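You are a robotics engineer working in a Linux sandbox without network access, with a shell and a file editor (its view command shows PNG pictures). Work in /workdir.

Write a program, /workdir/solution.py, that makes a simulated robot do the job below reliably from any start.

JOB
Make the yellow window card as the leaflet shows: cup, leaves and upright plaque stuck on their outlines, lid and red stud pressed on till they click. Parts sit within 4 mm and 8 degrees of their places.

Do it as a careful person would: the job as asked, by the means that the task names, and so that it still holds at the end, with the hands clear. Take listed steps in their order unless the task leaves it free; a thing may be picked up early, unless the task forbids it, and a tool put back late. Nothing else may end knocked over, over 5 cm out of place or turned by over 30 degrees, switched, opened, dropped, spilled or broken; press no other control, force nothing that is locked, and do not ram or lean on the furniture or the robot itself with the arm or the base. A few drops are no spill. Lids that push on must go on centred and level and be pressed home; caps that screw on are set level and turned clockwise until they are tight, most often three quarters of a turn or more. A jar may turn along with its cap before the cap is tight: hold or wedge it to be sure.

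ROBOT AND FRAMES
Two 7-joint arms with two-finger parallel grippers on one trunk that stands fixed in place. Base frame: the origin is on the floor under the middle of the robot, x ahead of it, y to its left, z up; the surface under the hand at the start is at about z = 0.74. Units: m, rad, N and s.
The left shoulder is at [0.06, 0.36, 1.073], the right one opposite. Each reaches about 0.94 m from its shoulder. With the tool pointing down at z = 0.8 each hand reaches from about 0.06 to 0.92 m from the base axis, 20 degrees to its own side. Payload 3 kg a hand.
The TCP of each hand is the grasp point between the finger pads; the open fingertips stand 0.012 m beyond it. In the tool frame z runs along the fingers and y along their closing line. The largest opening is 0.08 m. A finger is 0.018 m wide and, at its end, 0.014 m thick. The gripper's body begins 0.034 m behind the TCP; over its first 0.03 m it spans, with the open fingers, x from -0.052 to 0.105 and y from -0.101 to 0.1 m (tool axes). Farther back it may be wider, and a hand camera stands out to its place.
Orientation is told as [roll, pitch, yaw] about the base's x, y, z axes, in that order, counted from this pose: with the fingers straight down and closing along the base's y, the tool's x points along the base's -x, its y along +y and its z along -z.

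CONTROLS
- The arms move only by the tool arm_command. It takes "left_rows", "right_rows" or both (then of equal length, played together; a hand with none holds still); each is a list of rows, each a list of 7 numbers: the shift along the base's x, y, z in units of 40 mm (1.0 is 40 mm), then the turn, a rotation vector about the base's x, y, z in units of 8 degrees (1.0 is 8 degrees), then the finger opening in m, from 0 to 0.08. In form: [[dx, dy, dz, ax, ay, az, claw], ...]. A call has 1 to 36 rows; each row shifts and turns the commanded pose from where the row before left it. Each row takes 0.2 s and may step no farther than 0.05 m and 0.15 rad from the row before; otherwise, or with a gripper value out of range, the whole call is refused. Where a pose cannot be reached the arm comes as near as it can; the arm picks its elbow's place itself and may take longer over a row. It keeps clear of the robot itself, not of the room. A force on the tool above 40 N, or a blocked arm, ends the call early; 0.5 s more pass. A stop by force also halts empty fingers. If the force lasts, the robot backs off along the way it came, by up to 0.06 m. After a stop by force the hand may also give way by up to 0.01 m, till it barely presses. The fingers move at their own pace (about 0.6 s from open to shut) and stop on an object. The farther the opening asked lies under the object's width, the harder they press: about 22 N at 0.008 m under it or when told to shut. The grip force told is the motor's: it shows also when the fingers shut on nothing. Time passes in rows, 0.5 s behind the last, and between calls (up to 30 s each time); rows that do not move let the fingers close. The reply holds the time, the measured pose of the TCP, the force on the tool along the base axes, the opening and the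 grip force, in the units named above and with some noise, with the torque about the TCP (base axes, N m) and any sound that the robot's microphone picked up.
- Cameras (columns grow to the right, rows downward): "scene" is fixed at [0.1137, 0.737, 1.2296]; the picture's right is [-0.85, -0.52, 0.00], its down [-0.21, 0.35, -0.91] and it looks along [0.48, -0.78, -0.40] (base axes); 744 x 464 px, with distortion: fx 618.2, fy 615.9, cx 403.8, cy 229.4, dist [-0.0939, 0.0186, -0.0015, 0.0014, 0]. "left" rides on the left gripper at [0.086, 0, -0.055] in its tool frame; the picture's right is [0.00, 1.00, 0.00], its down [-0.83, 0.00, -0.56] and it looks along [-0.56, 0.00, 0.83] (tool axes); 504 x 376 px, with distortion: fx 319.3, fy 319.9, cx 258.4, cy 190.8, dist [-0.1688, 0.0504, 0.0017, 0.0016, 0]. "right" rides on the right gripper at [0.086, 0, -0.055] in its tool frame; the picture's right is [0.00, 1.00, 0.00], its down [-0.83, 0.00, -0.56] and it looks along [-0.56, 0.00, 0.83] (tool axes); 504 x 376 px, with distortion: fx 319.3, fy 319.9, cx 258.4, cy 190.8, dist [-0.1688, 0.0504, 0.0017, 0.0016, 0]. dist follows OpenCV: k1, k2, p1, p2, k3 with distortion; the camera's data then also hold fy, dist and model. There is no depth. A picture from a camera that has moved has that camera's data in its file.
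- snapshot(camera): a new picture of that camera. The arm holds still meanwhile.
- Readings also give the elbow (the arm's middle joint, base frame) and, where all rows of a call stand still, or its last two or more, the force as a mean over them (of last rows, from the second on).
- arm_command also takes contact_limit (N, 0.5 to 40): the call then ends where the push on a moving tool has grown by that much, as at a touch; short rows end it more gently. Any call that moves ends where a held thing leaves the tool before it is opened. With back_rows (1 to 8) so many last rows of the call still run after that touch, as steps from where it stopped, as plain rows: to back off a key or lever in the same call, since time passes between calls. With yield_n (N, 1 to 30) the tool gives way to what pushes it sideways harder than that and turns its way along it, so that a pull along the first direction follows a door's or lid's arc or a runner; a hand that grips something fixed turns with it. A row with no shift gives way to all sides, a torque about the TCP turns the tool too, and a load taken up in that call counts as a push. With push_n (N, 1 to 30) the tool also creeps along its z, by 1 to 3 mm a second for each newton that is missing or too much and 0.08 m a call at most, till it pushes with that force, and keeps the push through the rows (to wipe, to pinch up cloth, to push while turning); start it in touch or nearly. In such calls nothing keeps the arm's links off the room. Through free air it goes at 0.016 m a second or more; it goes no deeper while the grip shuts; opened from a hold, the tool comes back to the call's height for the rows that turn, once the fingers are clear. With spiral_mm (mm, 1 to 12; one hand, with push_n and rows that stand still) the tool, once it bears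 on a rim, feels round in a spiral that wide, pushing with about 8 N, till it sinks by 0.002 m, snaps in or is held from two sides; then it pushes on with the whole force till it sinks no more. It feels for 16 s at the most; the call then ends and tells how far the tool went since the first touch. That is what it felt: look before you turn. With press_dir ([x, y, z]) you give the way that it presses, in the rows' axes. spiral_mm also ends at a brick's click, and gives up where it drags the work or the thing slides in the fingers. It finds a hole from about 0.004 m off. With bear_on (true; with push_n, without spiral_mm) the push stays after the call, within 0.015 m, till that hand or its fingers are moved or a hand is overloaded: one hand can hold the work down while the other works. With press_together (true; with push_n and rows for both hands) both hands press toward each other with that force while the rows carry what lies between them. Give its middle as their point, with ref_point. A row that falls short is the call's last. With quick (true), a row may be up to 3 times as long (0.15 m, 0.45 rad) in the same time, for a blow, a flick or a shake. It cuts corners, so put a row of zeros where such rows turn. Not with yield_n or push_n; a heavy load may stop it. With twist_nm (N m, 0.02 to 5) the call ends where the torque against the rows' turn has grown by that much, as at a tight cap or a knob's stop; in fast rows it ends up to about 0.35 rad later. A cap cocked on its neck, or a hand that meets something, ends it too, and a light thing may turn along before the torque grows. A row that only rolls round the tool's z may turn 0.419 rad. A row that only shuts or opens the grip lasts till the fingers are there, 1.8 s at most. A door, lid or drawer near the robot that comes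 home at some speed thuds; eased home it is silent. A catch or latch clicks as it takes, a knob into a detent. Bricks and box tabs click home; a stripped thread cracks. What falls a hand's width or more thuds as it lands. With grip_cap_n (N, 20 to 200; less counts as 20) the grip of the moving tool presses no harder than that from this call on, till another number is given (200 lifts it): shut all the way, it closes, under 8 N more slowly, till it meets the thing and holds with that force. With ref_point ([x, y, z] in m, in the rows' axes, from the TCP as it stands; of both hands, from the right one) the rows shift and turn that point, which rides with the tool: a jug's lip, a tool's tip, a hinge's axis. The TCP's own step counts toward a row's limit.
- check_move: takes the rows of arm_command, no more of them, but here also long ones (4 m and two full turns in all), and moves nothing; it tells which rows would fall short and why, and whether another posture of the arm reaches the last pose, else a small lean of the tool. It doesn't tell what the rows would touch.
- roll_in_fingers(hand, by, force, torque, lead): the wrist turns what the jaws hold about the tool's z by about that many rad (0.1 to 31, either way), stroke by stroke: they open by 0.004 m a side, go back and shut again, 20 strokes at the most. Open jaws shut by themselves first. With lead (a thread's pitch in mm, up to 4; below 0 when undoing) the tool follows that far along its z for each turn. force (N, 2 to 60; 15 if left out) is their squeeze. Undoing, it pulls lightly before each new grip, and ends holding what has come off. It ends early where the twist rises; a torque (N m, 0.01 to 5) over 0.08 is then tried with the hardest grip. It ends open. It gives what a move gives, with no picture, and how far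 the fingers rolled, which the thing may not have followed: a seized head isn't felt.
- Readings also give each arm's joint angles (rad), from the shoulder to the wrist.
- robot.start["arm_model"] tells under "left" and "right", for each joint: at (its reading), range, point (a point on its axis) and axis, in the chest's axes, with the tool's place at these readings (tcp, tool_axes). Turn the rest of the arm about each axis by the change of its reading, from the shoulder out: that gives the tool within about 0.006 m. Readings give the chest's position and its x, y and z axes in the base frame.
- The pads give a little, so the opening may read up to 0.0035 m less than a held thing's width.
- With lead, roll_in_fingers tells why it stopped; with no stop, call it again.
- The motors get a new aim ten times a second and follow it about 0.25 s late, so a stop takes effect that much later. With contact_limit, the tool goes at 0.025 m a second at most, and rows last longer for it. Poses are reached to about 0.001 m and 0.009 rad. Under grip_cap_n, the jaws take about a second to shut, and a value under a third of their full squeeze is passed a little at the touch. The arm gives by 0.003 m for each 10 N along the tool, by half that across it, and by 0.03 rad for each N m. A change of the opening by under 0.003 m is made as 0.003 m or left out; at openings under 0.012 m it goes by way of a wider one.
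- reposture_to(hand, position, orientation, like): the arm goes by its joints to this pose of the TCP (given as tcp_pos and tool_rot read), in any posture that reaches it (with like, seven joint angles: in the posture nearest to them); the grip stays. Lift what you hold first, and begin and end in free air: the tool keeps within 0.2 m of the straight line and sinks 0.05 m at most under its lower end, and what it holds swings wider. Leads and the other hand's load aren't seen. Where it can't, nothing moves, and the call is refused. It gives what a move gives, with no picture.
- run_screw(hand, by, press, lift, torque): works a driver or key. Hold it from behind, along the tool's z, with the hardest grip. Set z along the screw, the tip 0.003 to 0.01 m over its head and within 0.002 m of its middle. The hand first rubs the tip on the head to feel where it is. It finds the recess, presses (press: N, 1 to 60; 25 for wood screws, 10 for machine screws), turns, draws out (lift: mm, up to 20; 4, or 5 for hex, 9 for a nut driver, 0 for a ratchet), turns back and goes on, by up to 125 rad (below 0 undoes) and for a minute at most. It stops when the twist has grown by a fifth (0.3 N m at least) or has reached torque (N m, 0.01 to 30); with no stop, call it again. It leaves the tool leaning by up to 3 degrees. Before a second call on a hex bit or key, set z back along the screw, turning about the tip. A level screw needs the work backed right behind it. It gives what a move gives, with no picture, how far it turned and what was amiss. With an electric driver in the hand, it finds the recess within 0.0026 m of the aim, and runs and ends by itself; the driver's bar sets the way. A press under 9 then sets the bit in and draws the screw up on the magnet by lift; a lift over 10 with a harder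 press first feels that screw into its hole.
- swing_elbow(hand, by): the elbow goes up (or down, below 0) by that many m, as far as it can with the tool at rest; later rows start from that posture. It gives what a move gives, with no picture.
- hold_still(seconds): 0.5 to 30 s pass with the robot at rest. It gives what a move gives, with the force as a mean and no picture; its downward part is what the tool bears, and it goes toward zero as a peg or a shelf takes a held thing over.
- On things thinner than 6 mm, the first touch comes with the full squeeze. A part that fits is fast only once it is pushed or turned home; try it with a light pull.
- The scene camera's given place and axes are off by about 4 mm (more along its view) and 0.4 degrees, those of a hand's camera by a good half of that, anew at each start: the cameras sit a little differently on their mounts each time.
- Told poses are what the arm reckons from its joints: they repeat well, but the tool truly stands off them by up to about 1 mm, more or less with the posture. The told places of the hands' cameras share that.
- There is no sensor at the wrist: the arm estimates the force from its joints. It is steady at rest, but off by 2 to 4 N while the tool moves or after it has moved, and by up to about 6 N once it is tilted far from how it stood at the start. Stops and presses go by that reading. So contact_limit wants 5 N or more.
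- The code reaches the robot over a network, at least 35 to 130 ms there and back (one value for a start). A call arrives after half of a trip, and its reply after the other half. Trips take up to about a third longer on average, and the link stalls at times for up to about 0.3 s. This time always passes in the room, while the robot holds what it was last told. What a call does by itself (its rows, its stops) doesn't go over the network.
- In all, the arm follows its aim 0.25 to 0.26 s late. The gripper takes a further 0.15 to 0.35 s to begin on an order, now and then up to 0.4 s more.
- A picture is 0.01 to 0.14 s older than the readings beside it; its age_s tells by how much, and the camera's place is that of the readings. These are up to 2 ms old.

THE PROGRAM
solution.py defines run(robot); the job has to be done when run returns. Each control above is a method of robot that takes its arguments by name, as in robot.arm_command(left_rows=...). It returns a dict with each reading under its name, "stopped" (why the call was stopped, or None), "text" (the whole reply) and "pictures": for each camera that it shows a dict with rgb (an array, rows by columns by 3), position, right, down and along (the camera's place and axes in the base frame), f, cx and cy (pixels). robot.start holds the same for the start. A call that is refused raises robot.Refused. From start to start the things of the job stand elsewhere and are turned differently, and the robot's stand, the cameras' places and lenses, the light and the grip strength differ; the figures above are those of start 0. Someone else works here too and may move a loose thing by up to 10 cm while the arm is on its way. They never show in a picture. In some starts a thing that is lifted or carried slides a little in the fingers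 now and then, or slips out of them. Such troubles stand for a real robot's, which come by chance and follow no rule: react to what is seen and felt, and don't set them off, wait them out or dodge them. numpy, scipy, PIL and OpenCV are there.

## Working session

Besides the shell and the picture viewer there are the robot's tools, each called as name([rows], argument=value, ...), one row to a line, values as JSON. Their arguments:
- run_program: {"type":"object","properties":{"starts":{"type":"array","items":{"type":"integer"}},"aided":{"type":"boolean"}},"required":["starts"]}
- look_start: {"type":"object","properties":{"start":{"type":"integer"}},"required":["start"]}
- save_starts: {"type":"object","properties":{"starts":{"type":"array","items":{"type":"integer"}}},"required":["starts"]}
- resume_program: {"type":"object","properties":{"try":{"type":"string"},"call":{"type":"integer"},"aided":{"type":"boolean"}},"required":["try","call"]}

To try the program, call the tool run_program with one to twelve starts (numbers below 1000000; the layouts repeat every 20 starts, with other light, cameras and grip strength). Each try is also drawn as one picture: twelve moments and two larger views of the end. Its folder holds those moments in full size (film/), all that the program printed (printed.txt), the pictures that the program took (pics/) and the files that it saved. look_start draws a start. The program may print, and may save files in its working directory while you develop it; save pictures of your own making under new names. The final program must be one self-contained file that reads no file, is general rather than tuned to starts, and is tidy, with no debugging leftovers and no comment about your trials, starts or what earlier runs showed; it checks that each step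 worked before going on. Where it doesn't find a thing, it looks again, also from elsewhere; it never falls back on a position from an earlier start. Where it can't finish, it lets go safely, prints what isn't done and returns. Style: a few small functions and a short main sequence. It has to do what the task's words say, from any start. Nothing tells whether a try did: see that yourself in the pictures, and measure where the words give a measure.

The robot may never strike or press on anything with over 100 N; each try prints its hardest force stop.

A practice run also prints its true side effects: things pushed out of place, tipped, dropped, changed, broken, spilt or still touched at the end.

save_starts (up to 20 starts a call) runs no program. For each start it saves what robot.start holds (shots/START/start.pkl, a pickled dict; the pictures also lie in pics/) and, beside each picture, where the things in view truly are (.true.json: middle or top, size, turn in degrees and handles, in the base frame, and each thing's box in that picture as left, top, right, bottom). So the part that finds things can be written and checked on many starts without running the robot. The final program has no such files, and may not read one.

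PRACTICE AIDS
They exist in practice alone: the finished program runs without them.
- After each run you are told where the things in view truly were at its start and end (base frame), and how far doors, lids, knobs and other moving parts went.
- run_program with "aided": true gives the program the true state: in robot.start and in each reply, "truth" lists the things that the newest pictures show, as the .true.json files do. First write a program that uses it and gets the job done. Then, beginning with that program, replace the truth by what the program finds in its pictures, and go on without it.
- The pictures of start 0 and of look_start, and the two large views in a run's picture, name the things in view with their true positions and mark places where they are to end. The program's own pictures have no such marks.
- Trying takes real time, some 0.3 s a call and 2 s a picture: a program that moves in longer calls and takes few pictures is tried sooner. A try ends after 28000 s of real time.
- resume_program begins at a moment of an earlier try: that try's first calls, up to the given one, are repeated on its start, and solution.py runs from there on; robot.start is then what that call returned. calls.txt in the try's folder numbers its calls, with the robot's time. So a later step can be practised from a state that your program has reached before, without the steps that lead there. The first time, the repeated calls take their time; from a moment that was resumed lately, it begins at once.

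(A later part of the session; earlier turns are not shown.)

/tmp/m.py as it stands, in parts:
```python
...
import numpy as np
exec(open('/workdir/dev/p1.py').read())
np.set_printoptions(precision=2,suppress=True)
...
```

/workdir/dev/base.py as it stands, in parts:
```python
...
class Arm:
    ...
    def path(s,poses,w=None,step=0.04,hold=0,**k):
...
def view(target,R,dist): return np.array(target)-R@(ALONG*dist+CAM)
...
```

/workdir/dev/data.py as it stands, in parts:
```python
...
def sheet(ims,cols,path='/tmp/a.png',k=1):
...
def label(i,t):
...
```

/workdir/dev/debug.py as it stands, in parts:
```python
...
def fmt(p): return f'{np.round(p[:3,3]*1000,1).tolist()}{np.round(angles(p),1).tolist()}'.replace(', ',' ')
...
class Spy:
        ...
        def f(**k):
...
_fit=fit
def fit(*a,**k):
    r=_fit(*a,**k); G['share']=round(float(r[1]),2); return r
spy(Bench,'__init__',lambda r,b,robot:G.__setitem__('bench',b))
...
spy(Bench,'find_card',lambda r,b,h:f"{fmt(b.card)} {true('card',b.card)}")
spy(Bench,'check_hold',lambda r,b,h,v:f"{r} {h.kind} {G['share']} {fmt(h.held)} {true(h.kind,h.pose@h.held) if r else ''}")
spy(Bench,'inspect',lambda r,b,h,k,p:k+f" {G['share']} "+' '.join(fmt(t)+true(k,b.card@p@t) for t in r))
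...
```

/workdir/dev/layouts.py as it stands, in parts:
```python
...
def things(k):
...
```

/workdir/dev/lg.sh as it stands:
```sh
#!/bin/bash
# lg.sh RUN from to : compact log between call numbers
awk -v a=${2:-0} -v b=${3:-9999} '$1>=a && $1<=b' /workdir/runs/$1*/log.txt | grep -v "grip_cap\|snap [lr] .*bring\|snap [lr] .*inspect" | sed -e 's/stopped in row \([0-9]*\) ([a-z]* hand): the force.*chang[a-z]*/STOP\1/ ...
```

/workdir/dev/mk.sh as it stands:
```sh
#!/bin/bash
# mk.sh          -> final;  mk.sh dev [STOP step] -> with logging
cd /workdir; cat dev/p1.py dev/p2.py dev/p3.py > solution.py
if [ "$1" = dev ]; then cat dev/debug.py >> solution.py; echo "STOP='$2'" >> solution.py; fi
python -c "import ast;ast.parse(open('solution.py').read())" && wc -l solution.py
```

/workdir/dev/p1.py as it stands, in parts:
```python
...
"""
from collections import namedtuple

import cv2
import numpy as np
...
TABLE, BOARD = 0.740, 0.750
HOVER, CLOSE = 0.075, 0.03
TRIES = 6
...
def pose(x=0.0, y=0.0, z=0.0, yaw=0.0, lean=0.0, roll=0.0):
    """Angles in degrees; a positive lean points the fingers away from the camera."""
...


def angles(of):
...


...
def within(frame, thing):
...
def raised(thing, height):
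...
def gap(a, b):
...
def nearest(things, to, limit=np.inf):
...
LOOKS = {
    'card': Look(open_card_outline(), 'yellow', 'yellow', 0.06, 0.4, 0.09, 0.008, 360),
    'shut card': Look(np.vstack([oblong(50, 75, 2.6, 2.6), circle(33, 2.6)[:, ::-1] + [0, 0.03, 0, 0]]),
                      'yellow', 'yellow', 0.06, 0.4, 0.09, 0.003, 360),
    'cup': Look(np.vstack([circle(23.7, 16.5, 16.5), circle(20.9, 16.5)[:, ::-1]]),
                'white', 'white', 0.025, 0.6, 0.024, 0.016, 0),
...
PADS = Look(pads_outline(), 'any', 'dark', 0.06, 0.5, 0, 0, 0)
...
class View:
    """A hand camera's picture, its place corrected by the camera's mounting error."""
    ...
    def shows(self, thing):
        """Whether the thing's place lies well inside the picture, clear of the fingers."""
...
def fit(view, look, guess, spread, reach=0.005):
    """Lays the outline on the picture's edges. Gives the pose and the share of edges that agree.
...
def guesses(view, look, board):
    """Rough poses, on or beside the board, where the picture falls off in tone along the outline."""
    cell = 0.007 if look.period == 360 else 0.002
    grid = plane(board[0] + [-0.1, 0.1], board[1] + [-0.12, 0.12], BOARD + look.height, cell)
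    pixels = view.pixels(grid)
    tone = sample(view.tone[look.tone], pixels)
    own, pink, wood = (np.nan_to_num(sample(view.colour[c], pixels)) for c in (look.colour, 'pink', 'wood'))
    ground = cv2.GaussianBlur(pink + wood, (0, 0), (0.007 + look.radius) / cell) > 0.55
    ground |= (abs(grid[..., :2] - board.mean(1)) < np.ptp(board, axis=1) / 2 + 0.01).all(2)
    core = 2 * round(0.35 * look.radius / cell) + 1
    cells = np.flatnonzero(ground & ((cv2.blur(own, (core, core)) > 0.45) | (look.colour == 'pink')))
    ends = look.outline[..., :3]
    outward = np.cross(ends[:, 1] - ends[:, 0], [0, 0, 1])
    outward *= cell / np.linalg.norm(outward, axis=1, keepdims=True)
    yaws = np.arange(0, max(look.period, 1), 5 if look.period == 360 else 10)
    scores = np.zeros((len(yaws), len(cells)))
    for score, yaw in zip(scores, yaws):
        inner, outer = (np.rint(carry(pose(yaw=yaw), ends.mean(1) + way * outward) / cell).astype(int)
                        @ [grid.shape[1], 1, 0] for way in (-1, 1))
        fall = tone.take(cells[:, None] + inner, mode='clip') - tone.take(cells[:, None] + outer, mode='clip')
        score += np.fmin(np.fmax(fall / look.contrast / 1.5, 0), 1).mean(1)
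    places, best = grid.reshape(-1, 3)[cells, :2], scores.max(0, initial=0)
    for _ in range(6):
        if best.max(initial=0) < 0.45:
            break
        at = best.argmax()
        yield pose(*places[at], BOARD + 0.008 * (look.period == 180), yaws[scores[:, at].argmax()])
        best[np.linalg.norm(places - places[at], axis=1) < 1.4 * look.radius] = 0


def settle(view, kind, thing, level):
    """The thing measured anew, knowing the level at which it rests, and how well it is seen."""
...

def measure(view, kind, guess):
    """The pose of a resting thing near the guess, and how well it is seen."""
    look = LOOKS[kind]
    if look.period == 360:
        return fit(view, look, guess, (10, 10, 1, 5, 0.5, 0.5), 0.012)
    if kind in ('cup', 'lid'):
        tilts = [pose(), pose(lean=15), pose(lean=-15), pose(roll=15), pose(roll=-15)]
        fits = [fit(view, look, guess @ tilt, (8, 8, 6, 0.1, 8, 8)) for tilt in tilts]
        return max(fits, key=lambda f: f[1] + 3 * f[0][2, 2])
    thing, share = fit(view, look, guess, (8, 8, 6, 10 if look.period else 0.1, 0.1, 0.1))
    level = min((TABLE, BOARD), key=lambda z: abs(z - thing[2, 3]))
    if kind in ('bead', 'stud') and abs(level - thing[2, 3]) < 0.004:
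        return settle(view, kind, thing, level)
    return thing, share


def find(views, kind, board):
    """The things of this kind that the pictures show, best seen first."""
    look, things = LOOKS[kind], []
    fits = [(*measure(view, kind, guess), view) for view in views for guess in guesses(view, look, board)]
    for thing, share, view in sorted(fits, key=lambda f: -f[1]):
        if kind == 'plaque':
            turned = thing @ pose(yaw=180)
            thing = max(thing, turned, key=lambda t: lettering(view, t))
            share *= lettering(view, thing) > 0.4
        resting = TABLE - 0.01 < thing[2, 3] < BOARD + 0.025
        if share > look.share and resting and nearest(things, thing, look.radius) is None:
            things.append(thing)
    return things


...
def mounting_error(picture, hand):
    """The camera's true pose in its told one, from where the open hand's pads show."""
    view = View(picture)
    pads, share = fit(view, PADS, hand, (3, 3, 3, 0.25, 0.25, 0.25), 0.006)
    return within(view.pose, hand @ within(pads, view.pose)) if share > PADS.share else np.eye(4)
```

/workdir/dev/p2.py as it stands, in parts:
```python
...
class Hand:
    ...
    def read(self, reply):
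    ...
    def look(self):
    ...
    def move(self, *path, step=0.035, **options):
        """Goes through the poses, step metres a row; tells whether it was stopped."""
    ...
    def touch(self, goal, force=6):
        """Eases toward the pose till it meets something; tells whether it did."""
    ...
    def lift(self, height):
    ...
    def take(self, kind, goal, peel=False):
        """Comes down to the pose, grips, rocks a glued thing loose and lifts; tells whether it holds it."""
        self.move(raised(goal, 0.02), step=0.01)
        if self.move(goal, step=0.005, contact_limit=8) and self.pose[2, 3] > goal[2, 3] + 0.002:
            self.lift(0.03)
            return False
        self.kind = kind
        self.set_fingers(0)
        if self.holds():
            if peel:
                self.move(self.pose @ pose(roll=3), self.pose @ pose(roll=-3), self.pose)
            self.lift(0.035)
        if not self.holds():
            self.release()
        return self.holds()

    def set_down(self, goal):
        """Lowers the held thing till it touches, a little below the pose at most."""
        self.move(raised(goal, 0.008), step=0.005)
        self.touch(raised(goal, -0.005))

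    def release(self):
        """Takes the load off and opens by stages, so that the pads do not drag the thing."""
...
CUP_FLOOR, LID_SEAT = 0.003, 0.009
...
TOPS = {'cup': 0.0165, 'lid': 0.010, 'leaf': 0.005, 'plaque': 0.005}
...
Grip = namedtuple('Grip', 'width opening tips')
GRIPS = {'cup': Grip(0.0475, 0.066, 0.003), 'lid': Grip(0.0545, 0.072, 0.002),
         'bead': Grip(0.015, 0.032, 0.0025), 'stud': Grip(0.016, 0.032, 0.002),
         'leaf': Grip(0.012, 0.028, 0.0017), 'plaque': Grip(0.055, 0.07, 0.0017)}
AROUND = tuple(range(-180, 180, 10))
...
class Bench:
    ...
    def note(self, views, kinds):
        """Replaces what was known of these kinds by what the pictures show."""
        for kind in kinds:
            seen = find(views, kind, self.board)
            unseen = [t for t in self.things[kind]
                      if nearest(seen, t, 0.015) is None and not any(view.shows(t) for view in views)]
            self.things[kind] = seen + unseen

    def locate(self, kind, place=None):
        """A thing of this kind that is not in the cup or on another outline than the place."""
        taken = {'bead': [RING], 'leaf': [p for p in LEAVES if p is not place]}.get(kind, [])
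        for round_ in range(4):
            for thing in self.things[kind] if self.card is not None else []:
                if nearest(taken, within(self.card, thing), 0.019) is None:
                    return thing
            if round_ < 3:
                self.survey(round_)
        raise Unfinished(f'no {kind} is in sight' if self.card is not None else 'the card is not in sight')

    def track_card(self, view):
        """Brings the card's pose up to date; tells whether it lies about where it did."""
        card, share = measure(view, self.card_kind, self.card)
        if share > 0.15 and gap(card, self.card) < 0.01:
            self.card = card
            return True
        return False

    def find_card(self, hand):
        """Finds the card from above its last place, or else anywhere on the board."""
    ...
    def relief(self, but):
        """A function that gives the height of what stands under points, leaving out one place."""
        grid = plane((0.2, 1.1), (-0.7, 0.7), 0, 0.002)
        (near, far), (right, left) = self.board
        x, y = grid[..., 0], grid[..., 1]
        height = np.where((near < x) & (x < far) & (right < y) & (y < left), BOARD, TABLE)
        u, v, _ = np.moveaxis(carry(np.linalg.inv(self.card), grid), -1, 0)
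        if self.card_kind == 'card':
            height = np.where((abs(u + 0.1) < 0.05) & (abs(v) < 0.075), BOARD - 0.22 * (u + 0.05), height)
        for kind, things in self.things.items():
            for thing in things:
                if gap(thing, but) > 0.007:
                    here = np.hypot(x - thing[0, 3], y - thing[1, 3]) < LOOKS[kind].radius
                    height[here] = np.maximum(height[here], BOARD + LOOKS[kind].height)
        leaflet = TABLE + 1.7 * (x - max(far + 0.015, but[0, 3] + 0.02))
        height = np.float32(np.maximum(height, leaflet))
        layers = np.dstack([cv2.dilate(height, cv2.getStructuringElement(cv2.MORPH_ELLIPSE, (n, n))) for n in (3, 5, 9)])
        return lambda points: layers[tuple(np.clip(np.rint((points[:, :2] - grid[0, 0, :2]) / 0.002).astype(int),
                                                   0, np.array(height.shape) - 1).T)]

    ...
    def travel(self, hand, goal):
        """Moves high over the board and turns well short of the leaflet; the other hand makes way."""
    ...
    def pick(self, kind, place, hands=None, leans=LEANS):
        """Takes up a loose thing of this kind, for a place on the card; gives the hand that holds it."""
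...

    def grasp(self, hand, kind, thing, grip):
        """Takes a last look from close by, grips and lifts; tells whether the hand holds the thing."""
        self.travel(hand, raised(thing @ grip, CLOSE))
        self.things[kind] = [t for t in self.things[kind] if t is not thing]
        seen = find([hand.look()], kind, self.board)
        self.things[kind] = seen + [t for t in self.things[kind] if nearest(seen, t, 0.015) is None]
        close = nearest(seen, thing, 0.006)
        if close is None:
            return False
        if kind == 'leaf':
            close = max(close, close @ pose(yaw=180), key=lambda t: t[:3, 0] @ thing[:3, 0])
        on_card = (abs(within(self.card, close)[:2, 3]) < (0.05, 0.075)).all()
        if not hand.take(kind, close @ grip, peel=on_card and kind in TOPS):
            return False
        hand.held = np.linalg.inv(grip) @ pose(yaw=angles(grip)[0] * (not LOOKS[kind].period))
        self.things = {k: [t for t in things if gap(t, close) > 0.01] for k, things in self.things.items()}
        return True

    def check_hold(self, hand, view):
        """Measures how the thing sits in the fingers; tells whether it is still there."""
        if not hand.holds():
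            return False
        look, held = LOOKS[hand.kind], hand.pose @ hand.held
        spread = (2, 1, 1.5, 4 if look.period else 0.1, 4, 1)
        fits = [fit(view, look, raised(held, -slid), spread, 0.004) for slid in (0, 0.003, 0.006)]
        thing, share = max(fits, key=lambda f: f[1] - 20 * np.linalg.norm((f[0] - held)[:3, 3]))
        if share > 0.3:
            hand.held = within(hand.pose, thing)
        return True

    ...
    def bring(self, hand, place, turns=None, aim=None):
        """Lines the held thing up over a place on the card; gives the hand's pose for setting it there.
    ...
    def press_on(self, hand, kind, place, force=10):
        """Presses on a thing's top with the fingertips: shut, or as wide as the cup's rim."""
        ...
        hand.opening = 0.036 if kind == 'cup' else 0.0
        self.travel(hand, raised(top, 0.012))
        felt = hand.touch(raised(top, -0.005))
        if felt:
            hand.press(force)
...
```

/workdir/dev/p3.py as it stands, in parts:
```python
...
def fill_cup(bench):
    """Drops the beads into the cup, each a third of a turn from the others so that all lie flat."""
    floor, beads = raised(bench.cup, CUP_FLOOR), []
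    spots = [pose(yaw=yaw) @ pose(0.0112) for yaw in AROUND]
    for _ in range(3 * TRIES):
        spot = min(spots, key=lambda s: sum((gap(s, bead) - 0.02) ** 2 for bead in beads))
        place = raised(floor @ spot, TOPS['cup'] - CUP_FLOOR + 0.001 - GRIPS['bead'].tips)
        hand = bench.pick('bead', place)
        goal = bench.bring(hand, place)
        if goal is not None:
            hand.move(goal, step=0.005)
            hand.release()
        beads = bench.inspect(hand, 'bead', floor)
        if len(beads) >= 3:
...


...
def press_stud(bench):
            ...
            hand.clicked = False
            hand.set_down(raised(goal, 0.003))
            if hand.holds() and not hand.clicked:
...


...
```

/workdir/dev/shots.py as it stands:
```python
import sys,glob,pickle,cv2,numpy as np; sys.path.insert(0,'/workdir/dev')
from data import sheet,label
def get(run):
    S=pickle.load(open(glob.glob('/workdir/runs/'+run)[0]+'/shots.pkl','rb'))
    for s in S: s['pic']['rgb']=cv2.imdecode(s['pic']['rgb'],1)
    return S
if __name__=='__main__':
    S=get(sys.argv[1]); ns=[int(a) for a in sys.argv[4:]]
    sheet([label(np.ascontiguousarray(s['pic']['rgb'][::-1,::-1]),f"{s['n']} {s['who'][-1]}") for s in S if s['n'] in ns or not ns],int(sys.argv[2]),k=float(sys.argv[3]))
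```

```bash
cd /workdir; python - <<'E'
def sub(f,a,b,n=1):
    s=open(f).read(); assert s.count(a)>=1,(f,a); open(f,'w').write(s.replace(a,b,n))
p1,p2,p3='dev/p1.py','dev/p2.py','dev/p3.py'
sub(p1,'''    pads, share = fit(view, PADS, hand, (3, 3, 3, 0.25, 0.25, 0.25), 0.006)
''','''    fits = [fit(view, PADS, hand @ pose(*shift), (3, 3, 3, 0.25, 0.25, 0.25))
            for shift in product((0, -0.005, 0.005), repeat=3)]
    pads, share = max(fits, key=lambda f: f[1])
    pads, share = fit(view, PADS, pads, (3, 3, 3, 0.01, 0.01, 0.01), 0.002)
''')
sub(p1,"from collections import namedtuple\n","from collections import namedtuple\nfrom itertools import product\n")
E
python /tmp/m.py | cut -d' ' -f1,2 > /tmp/x1;  python /tmp/m.py | sed 's/.*survey pic//' | paste /tmp/x1 - ; dev/lg.sh 036_start201 30 135 150
```

```text
200 left	: 1.0 [-0.43  0.14 -1.84]
200 right	: 1.0 [-1.38 -2.28 -2.05]
201 left	: 1.0 [-0.32  0.84  2.94]
201 right	: 1.0 [ 0.35  3.04 -2.2 ]
202 left	: 1.0 [-1.17  0.02 -4.6 ]
202 right	: 0.99 [-1.08  3.54  0.6 ]
203 left	: 1.0 [-0.05 -0.7  -1.44]
203 right	: 0.99 [ 0.48  2.42 -2.98]
205 left	: 1.0 [-0.66  1.19 -1.18]
205 right	: 1.0 [ 2.56  2.87 -4.36]
206 left	: 1.0 [ 0.77 -2.9  -5.32]
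206 right	: 0.22 [ 1.34  5.45 -5.45]
207 left	: 1.0 [ 0.68 -0.84  2.48]
207 right	: 0.99 [ 4.03 -2.25 -1.7 ]
31 track_card True 0.72 [585.0 -28.6 751.6][20.6 0.2 -0.2] Terr[-1.0 -0.6 1.6] yaw21.0
31 inspect cup 1.0 [-0.7 0 -0.2][-20.6 -0.4 -0.1]Terr[-1.1 -0.7 1.6] yaw179.0
33     l c6 z 0.7798 w 0.0355 F [0.5, 0.5, 1.1] STOP9  
34     l {'push_n': 10} z 0.7796 w 0.0359 F [-2.7, 2.4, 9.4]  
37 track_card True 0.72 [585.1 -28.6 751.3][20.6 0.2 -0.1] Terr[-0.9 -0.6 1.3] yaw21.0
37 inspect cup 1.0 [-0.7 0 -0.2][-20.6 -0.6 0]Terr[-1.1 0.3 1.3] yaw179.0
37 === step beads
39   snap l fill_cup/pick
41   snap l pick/grasp
43     l c8 z 0.7645 w 0.0315 F [-0.2, 0, 0]  
45 grasp True left bead [569.6 111.8 750.1][0 0 0] grip [ 0. -0.  0.]
47 check_hold True bead 0.15 [2.0 0 -16.4][0 -0.4 0] Terr[2.4 0.3 -1.9] yaw-95.0 tilt1
47 track_card True 0.75 [585.0 -28.8 751.5][20.6 0.2 -0.1] Terr[-1.1 -0.8 1.5] yaw21.0
49 check_hold True bead 0.15 [1.7 0.3 -16.7][0 -1.2 0] Terr[2.1 0 -1.9] yaw-94.0 tilt1
49 track_card True 0.53 [585.1 -28.5 751.3][20.6 0.2 -0.1] Terr[-0.9 -0.5 1.3] yaw21.0
56 track_card True 0.74 [585.0 -28.9 751.5][20.6 0.2 -0.1] Terr[-1.0 -0.9 1.5] yaw21.0
56 inspect bead 0.62 [-7.8 4.6 0][-20.6 -0.2 0]Terr[0.8 -0.5 -2.8] yaw-73.0 tilt90
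58   snap l fill_cup/pick
60   snap l pick/grasp
62     l c8 z 0.7653 w 0.0325 F [-0.1, -0.6, 1.5]  
64 grasp True left bead [697.6 88.7 750.0][0 0 0] grip [ 0. -0.  0.]
66 check_hold True bead 0.15 [2.1 -0.1 -16.4][0 -0.7 0] Terr[1.4 -0.1 -0.9] yaw-53.0
66 track_card True 0.69 [585.2 -28.7 751.6][20.7 0.1 -0.1] Terr[-0.8 -0.7 1.6] yaw21.0
68 check_hold True bead 0.2 [2.5 0.1 -16.2][0 -0.2 0] Terr[2.6 0.1 -1.9] yaw-53.0 tilt1
68 track_card True 0.54 [585.4 -28.4 751.4][20.6 0.1 -0.1] Terr[-0.6 -0.4 1.4] yaw21.0
75 track_card True 0.7 [585.1 -28.5 751.5][20.6 0.1 -0.2] Terr[-0.9 -0.5 1.5] yaw21.0
75 inspect bead 0.5 [8.4 -1.3 0][-20.6 -0.2 0.1]Terr[-0.8 0 1.2] yaw-53.0 [-7.5 4.4 0][-20.6 -0.1 0.1]Terr[1.4 -0.2 -2.9] yaw-73.0 tilt90
78   snap r fill_cup/pick
80   snap r pick/grasp
82     r c8 z 0.7642 w 0.0315 F [0.9, -1.0, 0.3]  
84 grasp True right bead [746.6 -52.7 750.0][0 0 0] grip [ 0. -0.  0.]
86 check_hold True bead 0.07 [1.6 0.2 -16.3][0 -0.2 -0.1] Terr[1.5 0.2 -1.9] yaw135.0 tilt1
86 track_card True 0.74 [585.3 -28.1 751.1][20.8 0.3 -0.1] Terr[-0.7 -0.1 1.1] yaw21.0
88 check_hold True bead 0.23 [1.4 0.1 -16.5][0 -0.1 -0.1] Terr[2.1 0.8 -1.6] yaw135.0 tilt1
88 track_card True 0.56 [585.1 -28.0 751.1][20.8 0.3 -0.1] Terr[-1.0 0 1.1] yaw21.0
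95 track_card True 0.73 [585.4 -27.8 751.1][20.8 0.4 0] Terr[-0.7 0.1 1.1] yaw21.0
95 inspect bead 0.45 [8.4 -1.5 -0.1][-20.8 -0.4 -0.1]Terr[-0.6 0.5 0.9] yaw-53.0 [-8.3 8.3 0.1][-20.8 -0.4 -0.1]Terr[0.3 0.7 -2.1] yaw-73.0 tilt90 [-3
95 === step lid
98   snap l close_cup/pick
100   snap l pick/grasp
102     l c8 z 0.7641 w 0.0724 F [-0.5, 0.5, -0.5]  
104 grasp True left lid [753.6 252.7 749.1][0 -19.2 -0.1] grip [ 0. 15.  0.]
106 check_hold True lid 0 [-4.6 -0.1 -14.5][0 -14.8 0] Terr[-0.6 0.1 0.7] yaw-170.0 tilt1
106 track_card True 0.61 [584.8 -28.8 751.2][20.7 0.1 0] Terr[-1.2 -0.8 1.2] yaw21.0
108 check_hold True lid 0.05 [-4.3 0 -13.9][0 -14.5 0.1] Terr[-1.4 0.2 1.1] yaw-170.0 tilt1
108 track_card True 0.41 [584.7 -28.7 751.3][20.6 0.1 0] Terr[-1.3 -0.7 1.3] yaw21.0
110     l c6 z 0.7781 w 0.0545 F [0.3, 0.6, 1.7] STOP6  
116 track_card True 0.6 [584.4 -28.7 751.1][20.8 0 0] Terr[-1.6 0.3 1.1] yaw21.0
116 inspect lid 0.82 [1.8 -0.7 0][0 -0.1 0.1]Terr[1.1 0.1 -0.6] yaw-170.0 tilt3
118     l c6 z 0.7857 w 0 F [-0.5, -0.3, 2.4] STOP8  
119     l {'push_n': 25} z 0.7842 w 0 F [-6.8, 4.5, 25.0]  
122   snap l locate/survey
124   snap l locate/survey
127   snap r locate/survey
129   snap r locate/survey
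129 survey {'cup': 1, 'lid': 1, 'bead': 2, 'stud': 1, 'leaf': 2, 'plaque': 1} card [585.7 -28.9 750.5][21.0 0.3 0.1]
131   snap r close_cup/pick
133   snap r pick/grasp
133 grasp False right lid [574.5 -3.4 758.5][0 -0.6 -1.7] grip [ 0. -0.  0.]
```

```bash
cd /workdir; dev/lg.sh 036_start203 37 110 150 | grep -v "snap l\|snap r" | grep -v "track_card True"; echo; dev/lg.sh 036_start207 125 175 150| grep -v "snap l\|snap r"; echo; dev/lg.sh 036_start202 195 300 150| grep -v "snap l\|snap r" | grep -v "track_card True"
```

```text
37 inspect cup 1.0 [-1.0 -0.1 -0.4][8.1 -0.5 -0.1]Terr[-1.6 0.3 -0.4] yaw-97.0
37 === step beads
43     l c8 z 0.7644 w 0.0318 F [-0.9, 0.5, 0.3]  
45 grasp True left bead [559.5 420.9 750.0][0 0 0] grip [ 0. -0.  0.]
47 check_hold True bead 0.1 [2.3 0.3 -16.4][0 -0.6 0] Terr[1.0 0.2 -2.1] yaw-73.0
49 check_hold True bead 0.2 [4.2 0.2 -18.0][0 -2.4 0] Terr[2.6 -0.1 -3.7] yaw-73.0 tilt1
56 inspect bead 0.93 [6.2 1.6 -0.1][8.1 -0.1 -0.1]Terr[-2.3 -0.3 0.1] yaw-71.0
60 grasp False left bead [752.6 330.0 750.0][0 0 0] grip [ 0. -0.  0.]
66     l c8 z 0.7646 w 0.0323 F [0.2, 0.9, 0.4]  
68 grasp True left bead [516.5 380.9 750.0][0 0 0] grip [ 0. -0.  0.]
70 check_hold True bead 0.1 [1.8 -0.3 -16.7][0 -0.2 0] Terr[0.7 -0.6 -2.0] yaw141.0 tilt1
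72 check_hold True bead 0.38 [1.6 0 -16.9][0 -0.1 0] Terr[1.1 0.1 -2.8] yaw142.0 tilt1
79 inspect bead 0.65 [-3.5 -0.8 0][8.1 -0.1 -0.1]Terr[0.9 -0.2 -3.6] yaw64.0 tilt116 [5.8 1.6 0][8.1 -0.1 -0.1]Terr[-2.6 -0.2 0.4] yaw-71.0
85     l c8 z 0.7646 w 0.032 F [-1.2, 0, 1.5]  
90 grasp False left bead [752.8 330.2 750.0][0 0 0] grip [ 0. -0.  0.]
94 grasp False left bead [753.3 331.1 750.0][0 0 0] grip [0. 8. 0.]
103 survey {'cup': 0, 'lid': 1, 'bead': 5, 'stud': 1, 'leaf': 2, 'plaque': 1} card [588.9 59.2 750.5][-8.1 0.1 -0.1]
110     l c8 z 0.7657 w 0.0323 F [-1.4, 0.8, -0.8]  

126 track_card True 0.86 [547.5 184.7 752.6][-170.8 0.4 -0.9] Terr[-0.5 0.7 1.6] yaw-171.0 tilt1
126 inspect lid 1.0 [0.5 -0.3 -0.2][170.8 1.2 -0.1]Terr[-0.2 0.1 1.2] yaw123.0 tilt1
126 === step fold
131 grasp False right stud [707.0 -256.2 750.0][0 0 0] grip [0. 8. 0.]
141 survey {'cup': 0, 'lid': 1, 'bead': 3, 'stud': 1, 'leaf': 2, 'plaque': 1} card [547.8 184.6 751.0][-170.8 0 0]
145 grasp False right stud [705.9 -255.6 750.0][0 0 0] grip [0. 8. 0.]
155 survey {'cup': 0, 'lid': 1, 'bead': 3, 'stud': 1, 'leaf': 2, 'plaque': 1} card [547.9 184.5 750.9][-170.8 0 0]
159 grasp False right stud [707.1 -256.1 750.0][0 0 0] grip [0. 8. 0.]
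169 survey {'cup': 0, 'lid': 1, 'bead': 3, 'stud': 1, 'leaf': 2, 'plaque': 1} card [547.7 184.7 751.0][-170.8 0 0]
173 grasp False right stud [705.9 -255.8 750.0][0 0 0] grip [0. 8. 0.]

196     r c6 z 0.7682 w 0.0114 F [-0.2, 1.1, 1.3] STOP7 
202 inspect leaf 1.0 [1.9 0.2 -0.1][-179.6 0 0.1]Terr[-0.5 0.5 1.1] yaw-124.0
204     r c6 z 0.7705 w 0 F [0.1, 0.4, 2.1] STOP8 
205     r {'push_n': 10} z 0.77 w 0 F [-0.8, 0.1, 10.0]  
208 inspect leaf 1.0 [1.9 0.1 -0.1][-179.6 0 0.1]Terr[-0.6 0.7 1.0] yaw-124.0
208 === step second leaf
214     r c8 z 0.7736 w 0.0279 F [-0.7, 2.0, 0.6]  
219 grasp False right leaf [829.5 -134.5 759.8][90.0 0 0] grip [ 0. -0.  0.]
225     r c8 z 0.7728 w 0.0279 F [0.5, 1.8, 1.6]  
227 grasp True right leaf [830.2 -133.9 759.4][91.9 0 0] grip [ 0. -0.  0.]
228     r {} z 0.8222 w 0 F [1.2, 0.4, 0.6] stopped in row 6 (right hand): the held thing left the tool; 
231 check_hold False None 1.0 [0 0 -13.7][0 0 0] 
233 inspect leaf 0 
243 survey {'cup': 0, 'lid': 1, 'bead': 3, 'stud': 1, 'leaf': 2, 'plaque': 1} card [676.5 -26.5 751.3][-89.3 -0.2 0.2]
249     r c8 z 0.7753 w 0.0277 F [0.2, 2.0, 2.7] STOP6 
250 grasp False right leaf [757.1 -127.0 754.5][126.7 0 0] grip [180.  -0.   0.]
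256     r c8 z 0.7755 w 0.0277 F [0.3, 1.5, 0.4] STOP5 
257 grasp False right leaf [757.4 -127.3 754.1][126.7 0 0] grip [180.  -0.   0.]
263     r c8 z 0.7755 w 0.0277 F [-0.2, 2.4, 1.1] STOP4 
264 grasp False right leaf [757.2 -127.3 754.1][127.0 0 0] grip [180.  -0.   0.]
270     r c8 z 0.7753 w 0.0277 F [1.2, 1.0, 2.5] STOP5 
271 grasp False right leaf [757.6 -127.4 754.1][126.8 0 0] grip [180.  -0.   0.]
277     r c8 z 0.7753 w 0.0277 F [0.3, 0, 1.5] STOP5 
278 grasp False right leaf [757.6 -127.3 753.9][127.4 0 0] grip [180.  -0.   0.]
284     r c8 z 0.7755 w 0.0277 F [1.8, 0, 2.6] STOP5 
285 grasp False right leaf [757.2 -127.2 754.2][126.8 0 0] grip [180.  -0.   0.]
291     r c8 z 0.7755 w 0.0277 F [0, 1.6, 1.3] STOP5 
292 grasp False right leaf [757.2 -127.4 753.9][126.8 0 0] grip [180.  -0.   0.]
298     r c8 z 0.7755 w 0.0277 F [-0.2, 1.2, 1.3] STOP5 
299 grasp False right leaf [757.4 -127.4 754.4][126.8 0 0] grip [180.  -0.   0.]
```

```bash
cd /workdir; cat > dev/ms.py <<'E'
"""ms.py cols scale run:n run:n ... -> /tmp/a.png"""
import sys; sys.path.insert(0,'/workdir/dev')
from shots import get,sheet,label
import numpy as np
out=[]; cache={}
for a in sys.argv[3:]:
    r,ns=a.split(':'); S=cache.setdefault(r,None) or get(r.replace('/','_start')+'*'); cache[r]=S
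    for n in ns.split(','):
        s=min(S,key=lambda s:abs(s['n']-int(n)))
        out.append(label(np.ascontiguousarray(s['pic']['rgb'][::-1,::-1]),f"{r} {s['n']} {s['who'][-1]}"))
sheet(out,int(sys.argv[1]),k=float(sys.argv[2]))
E
python dev/ms.py 3 1.05 036/207:129,131 036/203:58,60,79 036/202:245,247 036/201:75,133; dev/lg.sh 036_start203 110 200 150 | grep -v "snap l\|snap r" | grep -v "track_card True"
```

```text
110     l c8 z 0.7657 w 0.0323 F [-1.4, 0.8, -0.8]  
115 grasp False left bead [752.3 331.1 750.0][0 0 0] grip [0. 8. 0.]
119 grasp False left bead [751.6 331.1 750.0][0 0 0] grip [0. 8. 0.]
128 survey {'cup': 0, 'lid': 1, 'bead': 5, 'stud': 1, 'leaf': 2, 'plaque': 1} card [589.0 59.2 750.5][-8.1 0.1 -0.1]
135     l c8 z 0.7643 w 0.0323 F [-0.2, -0.6, 0.5]  
140 grasp False left bead [752.4 330.8 750.0][0 0 0] grip [ 0. -0.  0.]
144 grasp False left bead [753.1 331.1 750.0][0 0 0] grip [0. 8. 0.]
153 survey {'cup': 0, 'lid': 1, 'bead': 5, 'stud': 1, 'leaf': 2, 'plaque': 1} card [588.9 59.1 750.4][-8.1 0.1 0]
158 grasp False left bead [752.4 331.0 750.0][0 0 0] grip [ 0. -0.  0.]
167 survey {'cup': 0, 'lid': 1, 'bead': 5, 'stud': 1, 'leaf': 2, 'plaque': 1} card [588.9 59.4 750.5][-8.1 0.1 -0.1]
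174     l c8 z 0.7644 w 0.0323 F [0.2, 1.1, 0.5]  
179 grasp False left bead [752.4 331.1 750.0][0 0 0] grip [ 0. -0.  0.]
183 grasp False left bead [753.1 331.3 750.0][0 0 0] grip [0. 8. 0.]
192 survey {'cup': 0, 'lid': 1, 'bead': 5, 'stud': 1, 'leaf': 2, 'plaque': 1} card [589.0 59.0 750.4][-8.1 0.1 0]
197 grasp False left bead [752.8 331.2 750.0][0 0 0] grip [ 0. -0.  0.]
```

View /tmp/a.png

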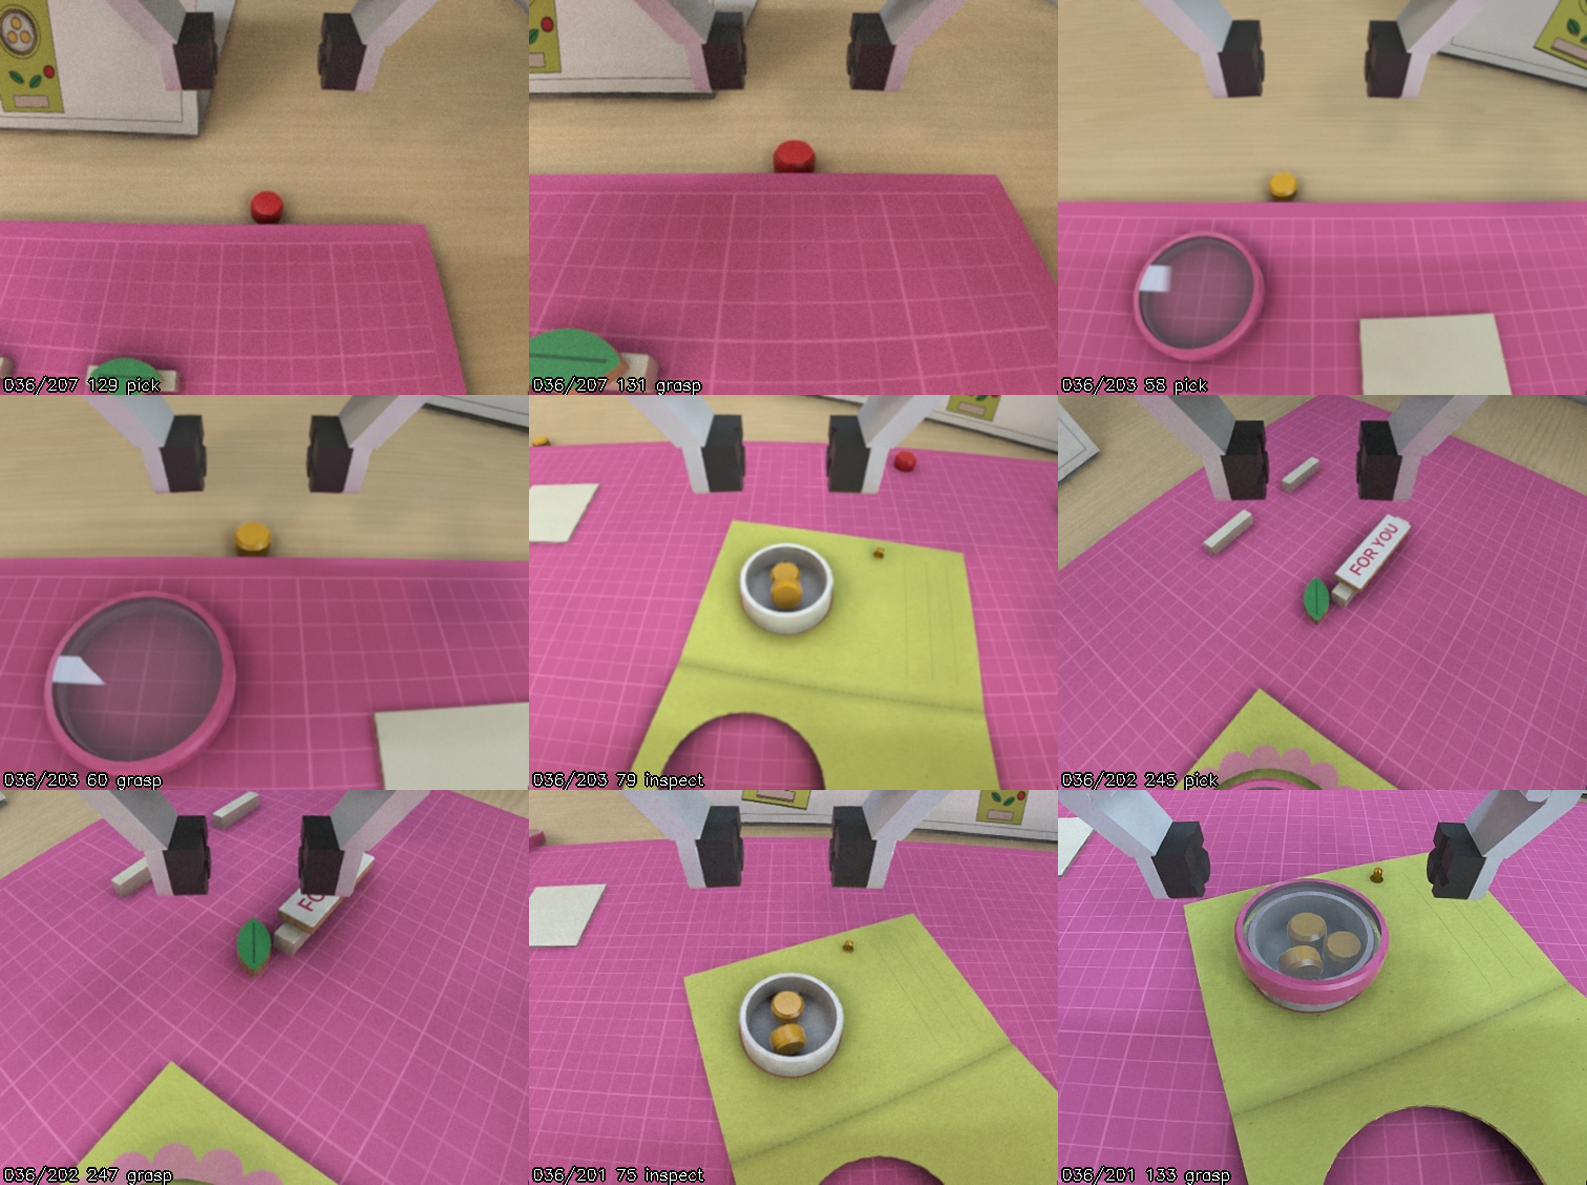

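```bash
cd /workdir
cat > /tmp/lv.py <<'E'
import sys,glob; sys.path.insert(0,'/workdir/dev')
from shots import get
import numpy as np
exec(open('/workdir/dev/p1.py').read())
np.set_printoptions(precision=1,suppress=True)
rows={}
for r in sorted(glob.glob('/workdir/runs/03[56]*')):
    if '206' in r: continue
    S=get(r.split('/')[-1]); seen=set()
    for s in S:
        v=View(s['pic'],s['mount'])
        for x in s['truth']:
            k='bead' if 'bead' in x['name'] else 'stud' if 'stud' in x['name'] else None
            if not k or x.get('tilt',0)>3: continue
            c=np.array(x['centre']); z=TABLE if c[2]<.747 else BOARD if c[2]<.7555 else None
            t=pose(c[0],c[1],z or 0)
            if z is None or not v.shows(t): continue
            dist=np.linalg.norm(c-v.eye); band='close' if dist<.15 else 'hover' if dist<.22 else 'far'
            key=(k,round(c[0],2),round(c[1],2),s['who'][-1],s['side'])
            if key in seen: continue
            seen.add(key)
            a,b=[settle(v,k,t,l) for l in(TABLE,BOARD)]
            ray=c-v.eye; g=pose(*ray*(BOARD-z)/ray[2])@t
            f,sh=fit(v,LOOKS[k],g,(8,8,6,.1,.1,.1)); f2,_=fit(v,LOOKS[k],f,(8,8,20,.1,.1,.1),.002)
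            rows.setdefault((k,z,band),[]).append([a[1],b[1],(f[2,3]-z)*1000,(f2[2,3]-z)*1000])
for k in sorted(rows):
    a=np.array(rows[k]); print(k,len(a),'share table/board',a[:,:2].mean(0).round(2).tolist(),'table wins',(a[:,0]>a[:,1]).sum(),'dz',a[:,2].mean().round(1),a[:,2].std().round(1),'free dz',a[:,3].mean().round(1),a[:,3].std().round(1))
E
python /tmp/lv.py
```

```text
('bead', 0.74, 'close') 1 share table/board [0.55, 0.45] table wins 1 dz 7.3 0.0 free dz 2.0 0.0
('bead', 0.74, 'far') 1 share table/board [0.6, 0.52] table wins 1 dz 9.7 0.0 free dz 7.8 0.0
('bead', 0.74, 'hover') 1 share table/board [0.52, 0.42] table wins 1 dz 7.5 0.0 free dz 1.9 0.0
('bead', 0.75, 'close') 15 share table/board [0.45, 1.0] table wins 0 dz -0.2 0.6 free dz -0.2 0.7
('bead', 0.75, 'far') 18 share table/board [0.97, 0.92] table wins 5 dz -2.0 0.9 free dz -11.0 5.3
('bead', 0.75, 'hover') 14 share table/board [0.66, 0.98] table wins 0 dz 0.1 0.9 free dz 0.1 1.1
('stud', 0.74, 'close') 1 share table/board [0.55, 0.32] table wins 1 dz 9.1 0.0 free dz 6.4 0.0
('stud', 0.74, 'far') 1 share table/board [0.82, 0.72] table wins 1 dz 8.4 0.0 free dz -4.8 0.0
('stud', 0.74, 'hover') 1 share table/board [0.65, 0.45] table wins 1 dz 8.1 0.0 free dz 0.4 0.0
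('stud', 0.75, 'close') 3 share table/board [0.41, 0.88] table wins 0 dz 1.5 0.1 free dz 1.7 0.1
('stud', 0.75, 'far') 8 share table/board [1.0, 1.0] table wins 0 dz -2.3 1.1 free dz -8.6 5.6
('stud', 0.75, 'hover') 4 share table/board [0.53, 1.0] table wins 0 dz 0.3 0.4 free dz 0.3 0.5
```

```bash
cd /workdir; python - <<'E'
def sub(f,a,b,n=1):
    s=open(f).read(); assert s.count(a)>=1,(f,a); open(f,'w').write(s.replace(a,b,n))
p1,p2,p3='dev/p1.py','dev/p2.py','dev/p3.py'
sub(p1,'''    pads, share = fit(view, PADS, pads, (3, 3, 3, 0.01, 0.01, 0.01), 0.002)
''','')
sub(p1,'''def measure(view, kind, guess):''','''def over(board, points, margin=0.0):
    return (abs(points[..., :2] - board.mean(1)) < np.ptp(board, axis=1) / 2 + margin).all(-1)


def measure(view, kind, guess, board):''')
sub(p1,"    ground |= (abs(grid[..., :2] - board.mean(1)) < np.ptp(board, axis=1) / 2 + 0.01).all(2)","    ground |= over(board, grid, 0.01)")
sub(p1,'''    level = min((TABLE, BOARD), key=lambda z: abs(z - thing[2, 3]))
    if kind in ('bead', 'stud') and abs(level - thing[2, 3]) < 0.004:
        return settle(view, kind, thing, level)
    return thing, share
''','''    if look.period:
        return thing, share
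    on_board, on_table = (settle(view, kind, thing, level) for level in (BOARD, TABLE))
    likely = 0.15 * over(board, on_board[0][:3, 3]) - 0.15 * (not over(board, on_table[0][:3, 3], 0.004))
    return on_board if on_board[1] + likely >= on_table[1] else on_table
''')
sub(p1,'''def find(views, kind, board):
    """The things of this kind that the pictures show, best seen first."""''','''def find(views, kind, board, known=()):
    """The things of this kind that the pictures show, at known places or others, best seen first."""''')
sub(p1,'''    fits = [(*measure(view, kind, guess), view) for view in views for guess in guesses(view, look, board)]''','''    fits = [(*measure(view, kind, guess, board), view) for view in views
            for guess in (*guesses(view, look, board), *filter(view.shows, known))]''')
sub(p2,"seen = find(views, kind, self.board)","seen = find(views, kind, self.board, self.things[kind])")
sub(p2,"measure(view, self.card_kind, self.card)","measure(view, self.card_kind, self.card, self.board)")
sub(p2,'''        (near, far), (right, left) = self.board
        x, y = grid[..., 0], grid[..., 1]
        height = np.where((near < x) & (x < far) & (right < y) & (y < left), BOARD, TABLE)
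''','''        x, y, far = grid[..., 0], grid[..., 1], self.board[0, 1]
        height = np.where(over(self.board, grid), BOARD, TABLE)
''')
s=open(p2).read()
a=s.index('    def grasp('); b=s.index('    def check_hold(')
s=s[:a]+'''    def grasp(self, hand, kind, thing, grip):
        """Takes a last look from close by, grips and lifts; tells whether the hand holds the thing."""
        self.travel(hand, raised(thing @ grip, CLOSE))
        self.note([hand.look()], [kind])
        close = nearest(self.things[kind], thing, 0.006)
        if close is None or close is thing:
            self.forget(thing, [kind])
            return False
        if kind == 'leaf':
            close = max(close, close @ pose(yaw=180), key=lambda t: t[:3, 0] @ thing[:3, 0])
        glued = kind in TOPS and (abs(within(self.card, close)[:2, 3]) < (0.05, 0.075)).all()
        if not hand.take(kind, close @ grip, peel=glued):
            return False
        if glued and not self.track_card(hand.look()):
            hand.set_down(close @ grip)
            hand.release()
            self.find_card(hand)
            return False
        hand.held = np.linalg.inv(grip) @ pose(yaw=angles(grip)[0] * (not LOOKS[kind].period))
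        self.forget(close, GRIPS)
        return True

'''+s[b:]
open(p2,'w').write(s)
sub(p2,'''    def locate(self''','''    def forget(self, place, kinds):
        for kind in kinds:
            self.things[kind] = [t for t in self.things[kind] if gap(t, place) > 0.005]

    def locate(self''')
sub(p2,'''        if self.move(goal, step=0.005, contact_limit=8) and self.pose[2, 3] > goal[2, 3] + 0.002:
            self.lift(0.03)
            return False
''','''        if self.move(goal, step=0.005, contact_limit=8):
            blocked = self.pose[2, 3] > goal[2, 3] + 0.0035
            self.lift(0.03 if blocked else 0.001)
            if blocked:
                return False
''')
sub(p2,'''            if peel:
                self.move(self.pose @ pose(roll=3), self.pose @ pose(roll=-3), self.pose)
            self.lift(0.035)
''','''            tilted = [raised(self.pose, 0.008) @ pose(roll=12)] if peel else []
            self.move(*tilted, raised(self.pose, 0.035), step=0.015)
''')
sub(p2,"grips, rocks a glued thing loose and lifts","grips, peels a glued thing off and lifts")
sub(p2,'''        """Lowers the held thing till it touches, a little below the pose at most."""
        self.move(raised(goal, 0.008), step=0.005)
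        self.touch(raised(goal, -0.005))
''','''        """Comes down on the pose till the held thing or the fingers touch; tells whether they did."""
        self.move(raised(goal, 0.009), step=0.005)
        return self.touch(raised(goal, -0.009))
''')
sub(p2,'''        self.travel(hand, raised(top, 0.012))
        felt = hand.touch(raised(top, -0.005))
''','''        self.travel(hand, raised(top, 0.015))
        felt = hand.set_down(top)
''')
sub(p2,"'bead': Grip(0.015, 0.032, 0.0025)","'bead': Grip(0.015, 0.032, 0.004)")
sub(p2,"'leaf': Grip(0.012, 0.028, 0.0017), 'plaque': Grip(0.055, 0.07, 0.0017)","'leaf': Grip(0.012, 0.028, 0.0), 'plaque': Grip(0.055, 0.07, 0.0005)")
sub(p2,"key=lambda f: f[1] - 20 * np.linalg.norm((f[0] - held)[:3, 3]))","key=lambda f: f[1] + 0.25 * (f is fits[0]))")
sub(p3,'''    """Drops the beads into the cup, each a third of a turn from the others so that all lie flat."""''','''    """Lets each bead go below the rim, at the wall and a third of a turn from the others, so all lie flat."""''')
sub(p3,'''    spots = [pose(yaw=yaw) @ pose(0.0112) for yaw in AROUND]
    for _ in range(3 * TRIES):
        spot = min(spots, key=lambda s: sum((gap(s, bead) - 0.02) ** 2 for bead in beads))
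        place = raised(floor @ spot, TOPS['cup'] - CUP_FLOOR + 0.001 - GRIPS['bead'].tips)
        hand = bench.pick('bead', place)
        goal = bench.bring(hand, place)
        if goal is not None:
            hand.move(goal, step=0.005)
            hand.release()
''','''    spots = [pose(yaw=yaw) @ pose(0.012) for yaw in AROUND]
    for _ in range(3 * TRIES):
        spot = floor @ min(spots, key=lambda s: sum((gap(s, bead) - 0.021) ** 2 for bead in beads))
        place = spot @ pose(-0.004, 0, TOPS['cup'] - CUP_FLOOR - GRIPS['bead'].tips)
        hand = bench.pick('bead', place)
        goal = bench.bring(hand, place)
        if goal is not None:
            hand.set_down(goal)
            hand.move(pose(*0.004 * (bench.card @ spot)[:2, 0], 0.001) @ hand.pose, step=0.002)
            hand.release()
''')
sub(p3,"hand.set_down(raised(goal, 0.003))","hand.set_down(raised(goal, 0.002))")
d='dev/debug.py'
sub(d,"r=_fit(*a,**k); G['share']=round(float(r[1]),2); return r","r=_fit(*a,**k); G['share']=round(float(r[1]),2); G['last']=(G.get('last',[])+[G['share']])[-3:]; return r")
sub(d,"""f"{r} {h.kind} {G['share']} {fmt(h.held)}""","""f"{r} {h.kind} {G['last']} {fmt(h.held)}""")
E
dev/mk.sh dev
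```

```text
982 solution.py
```

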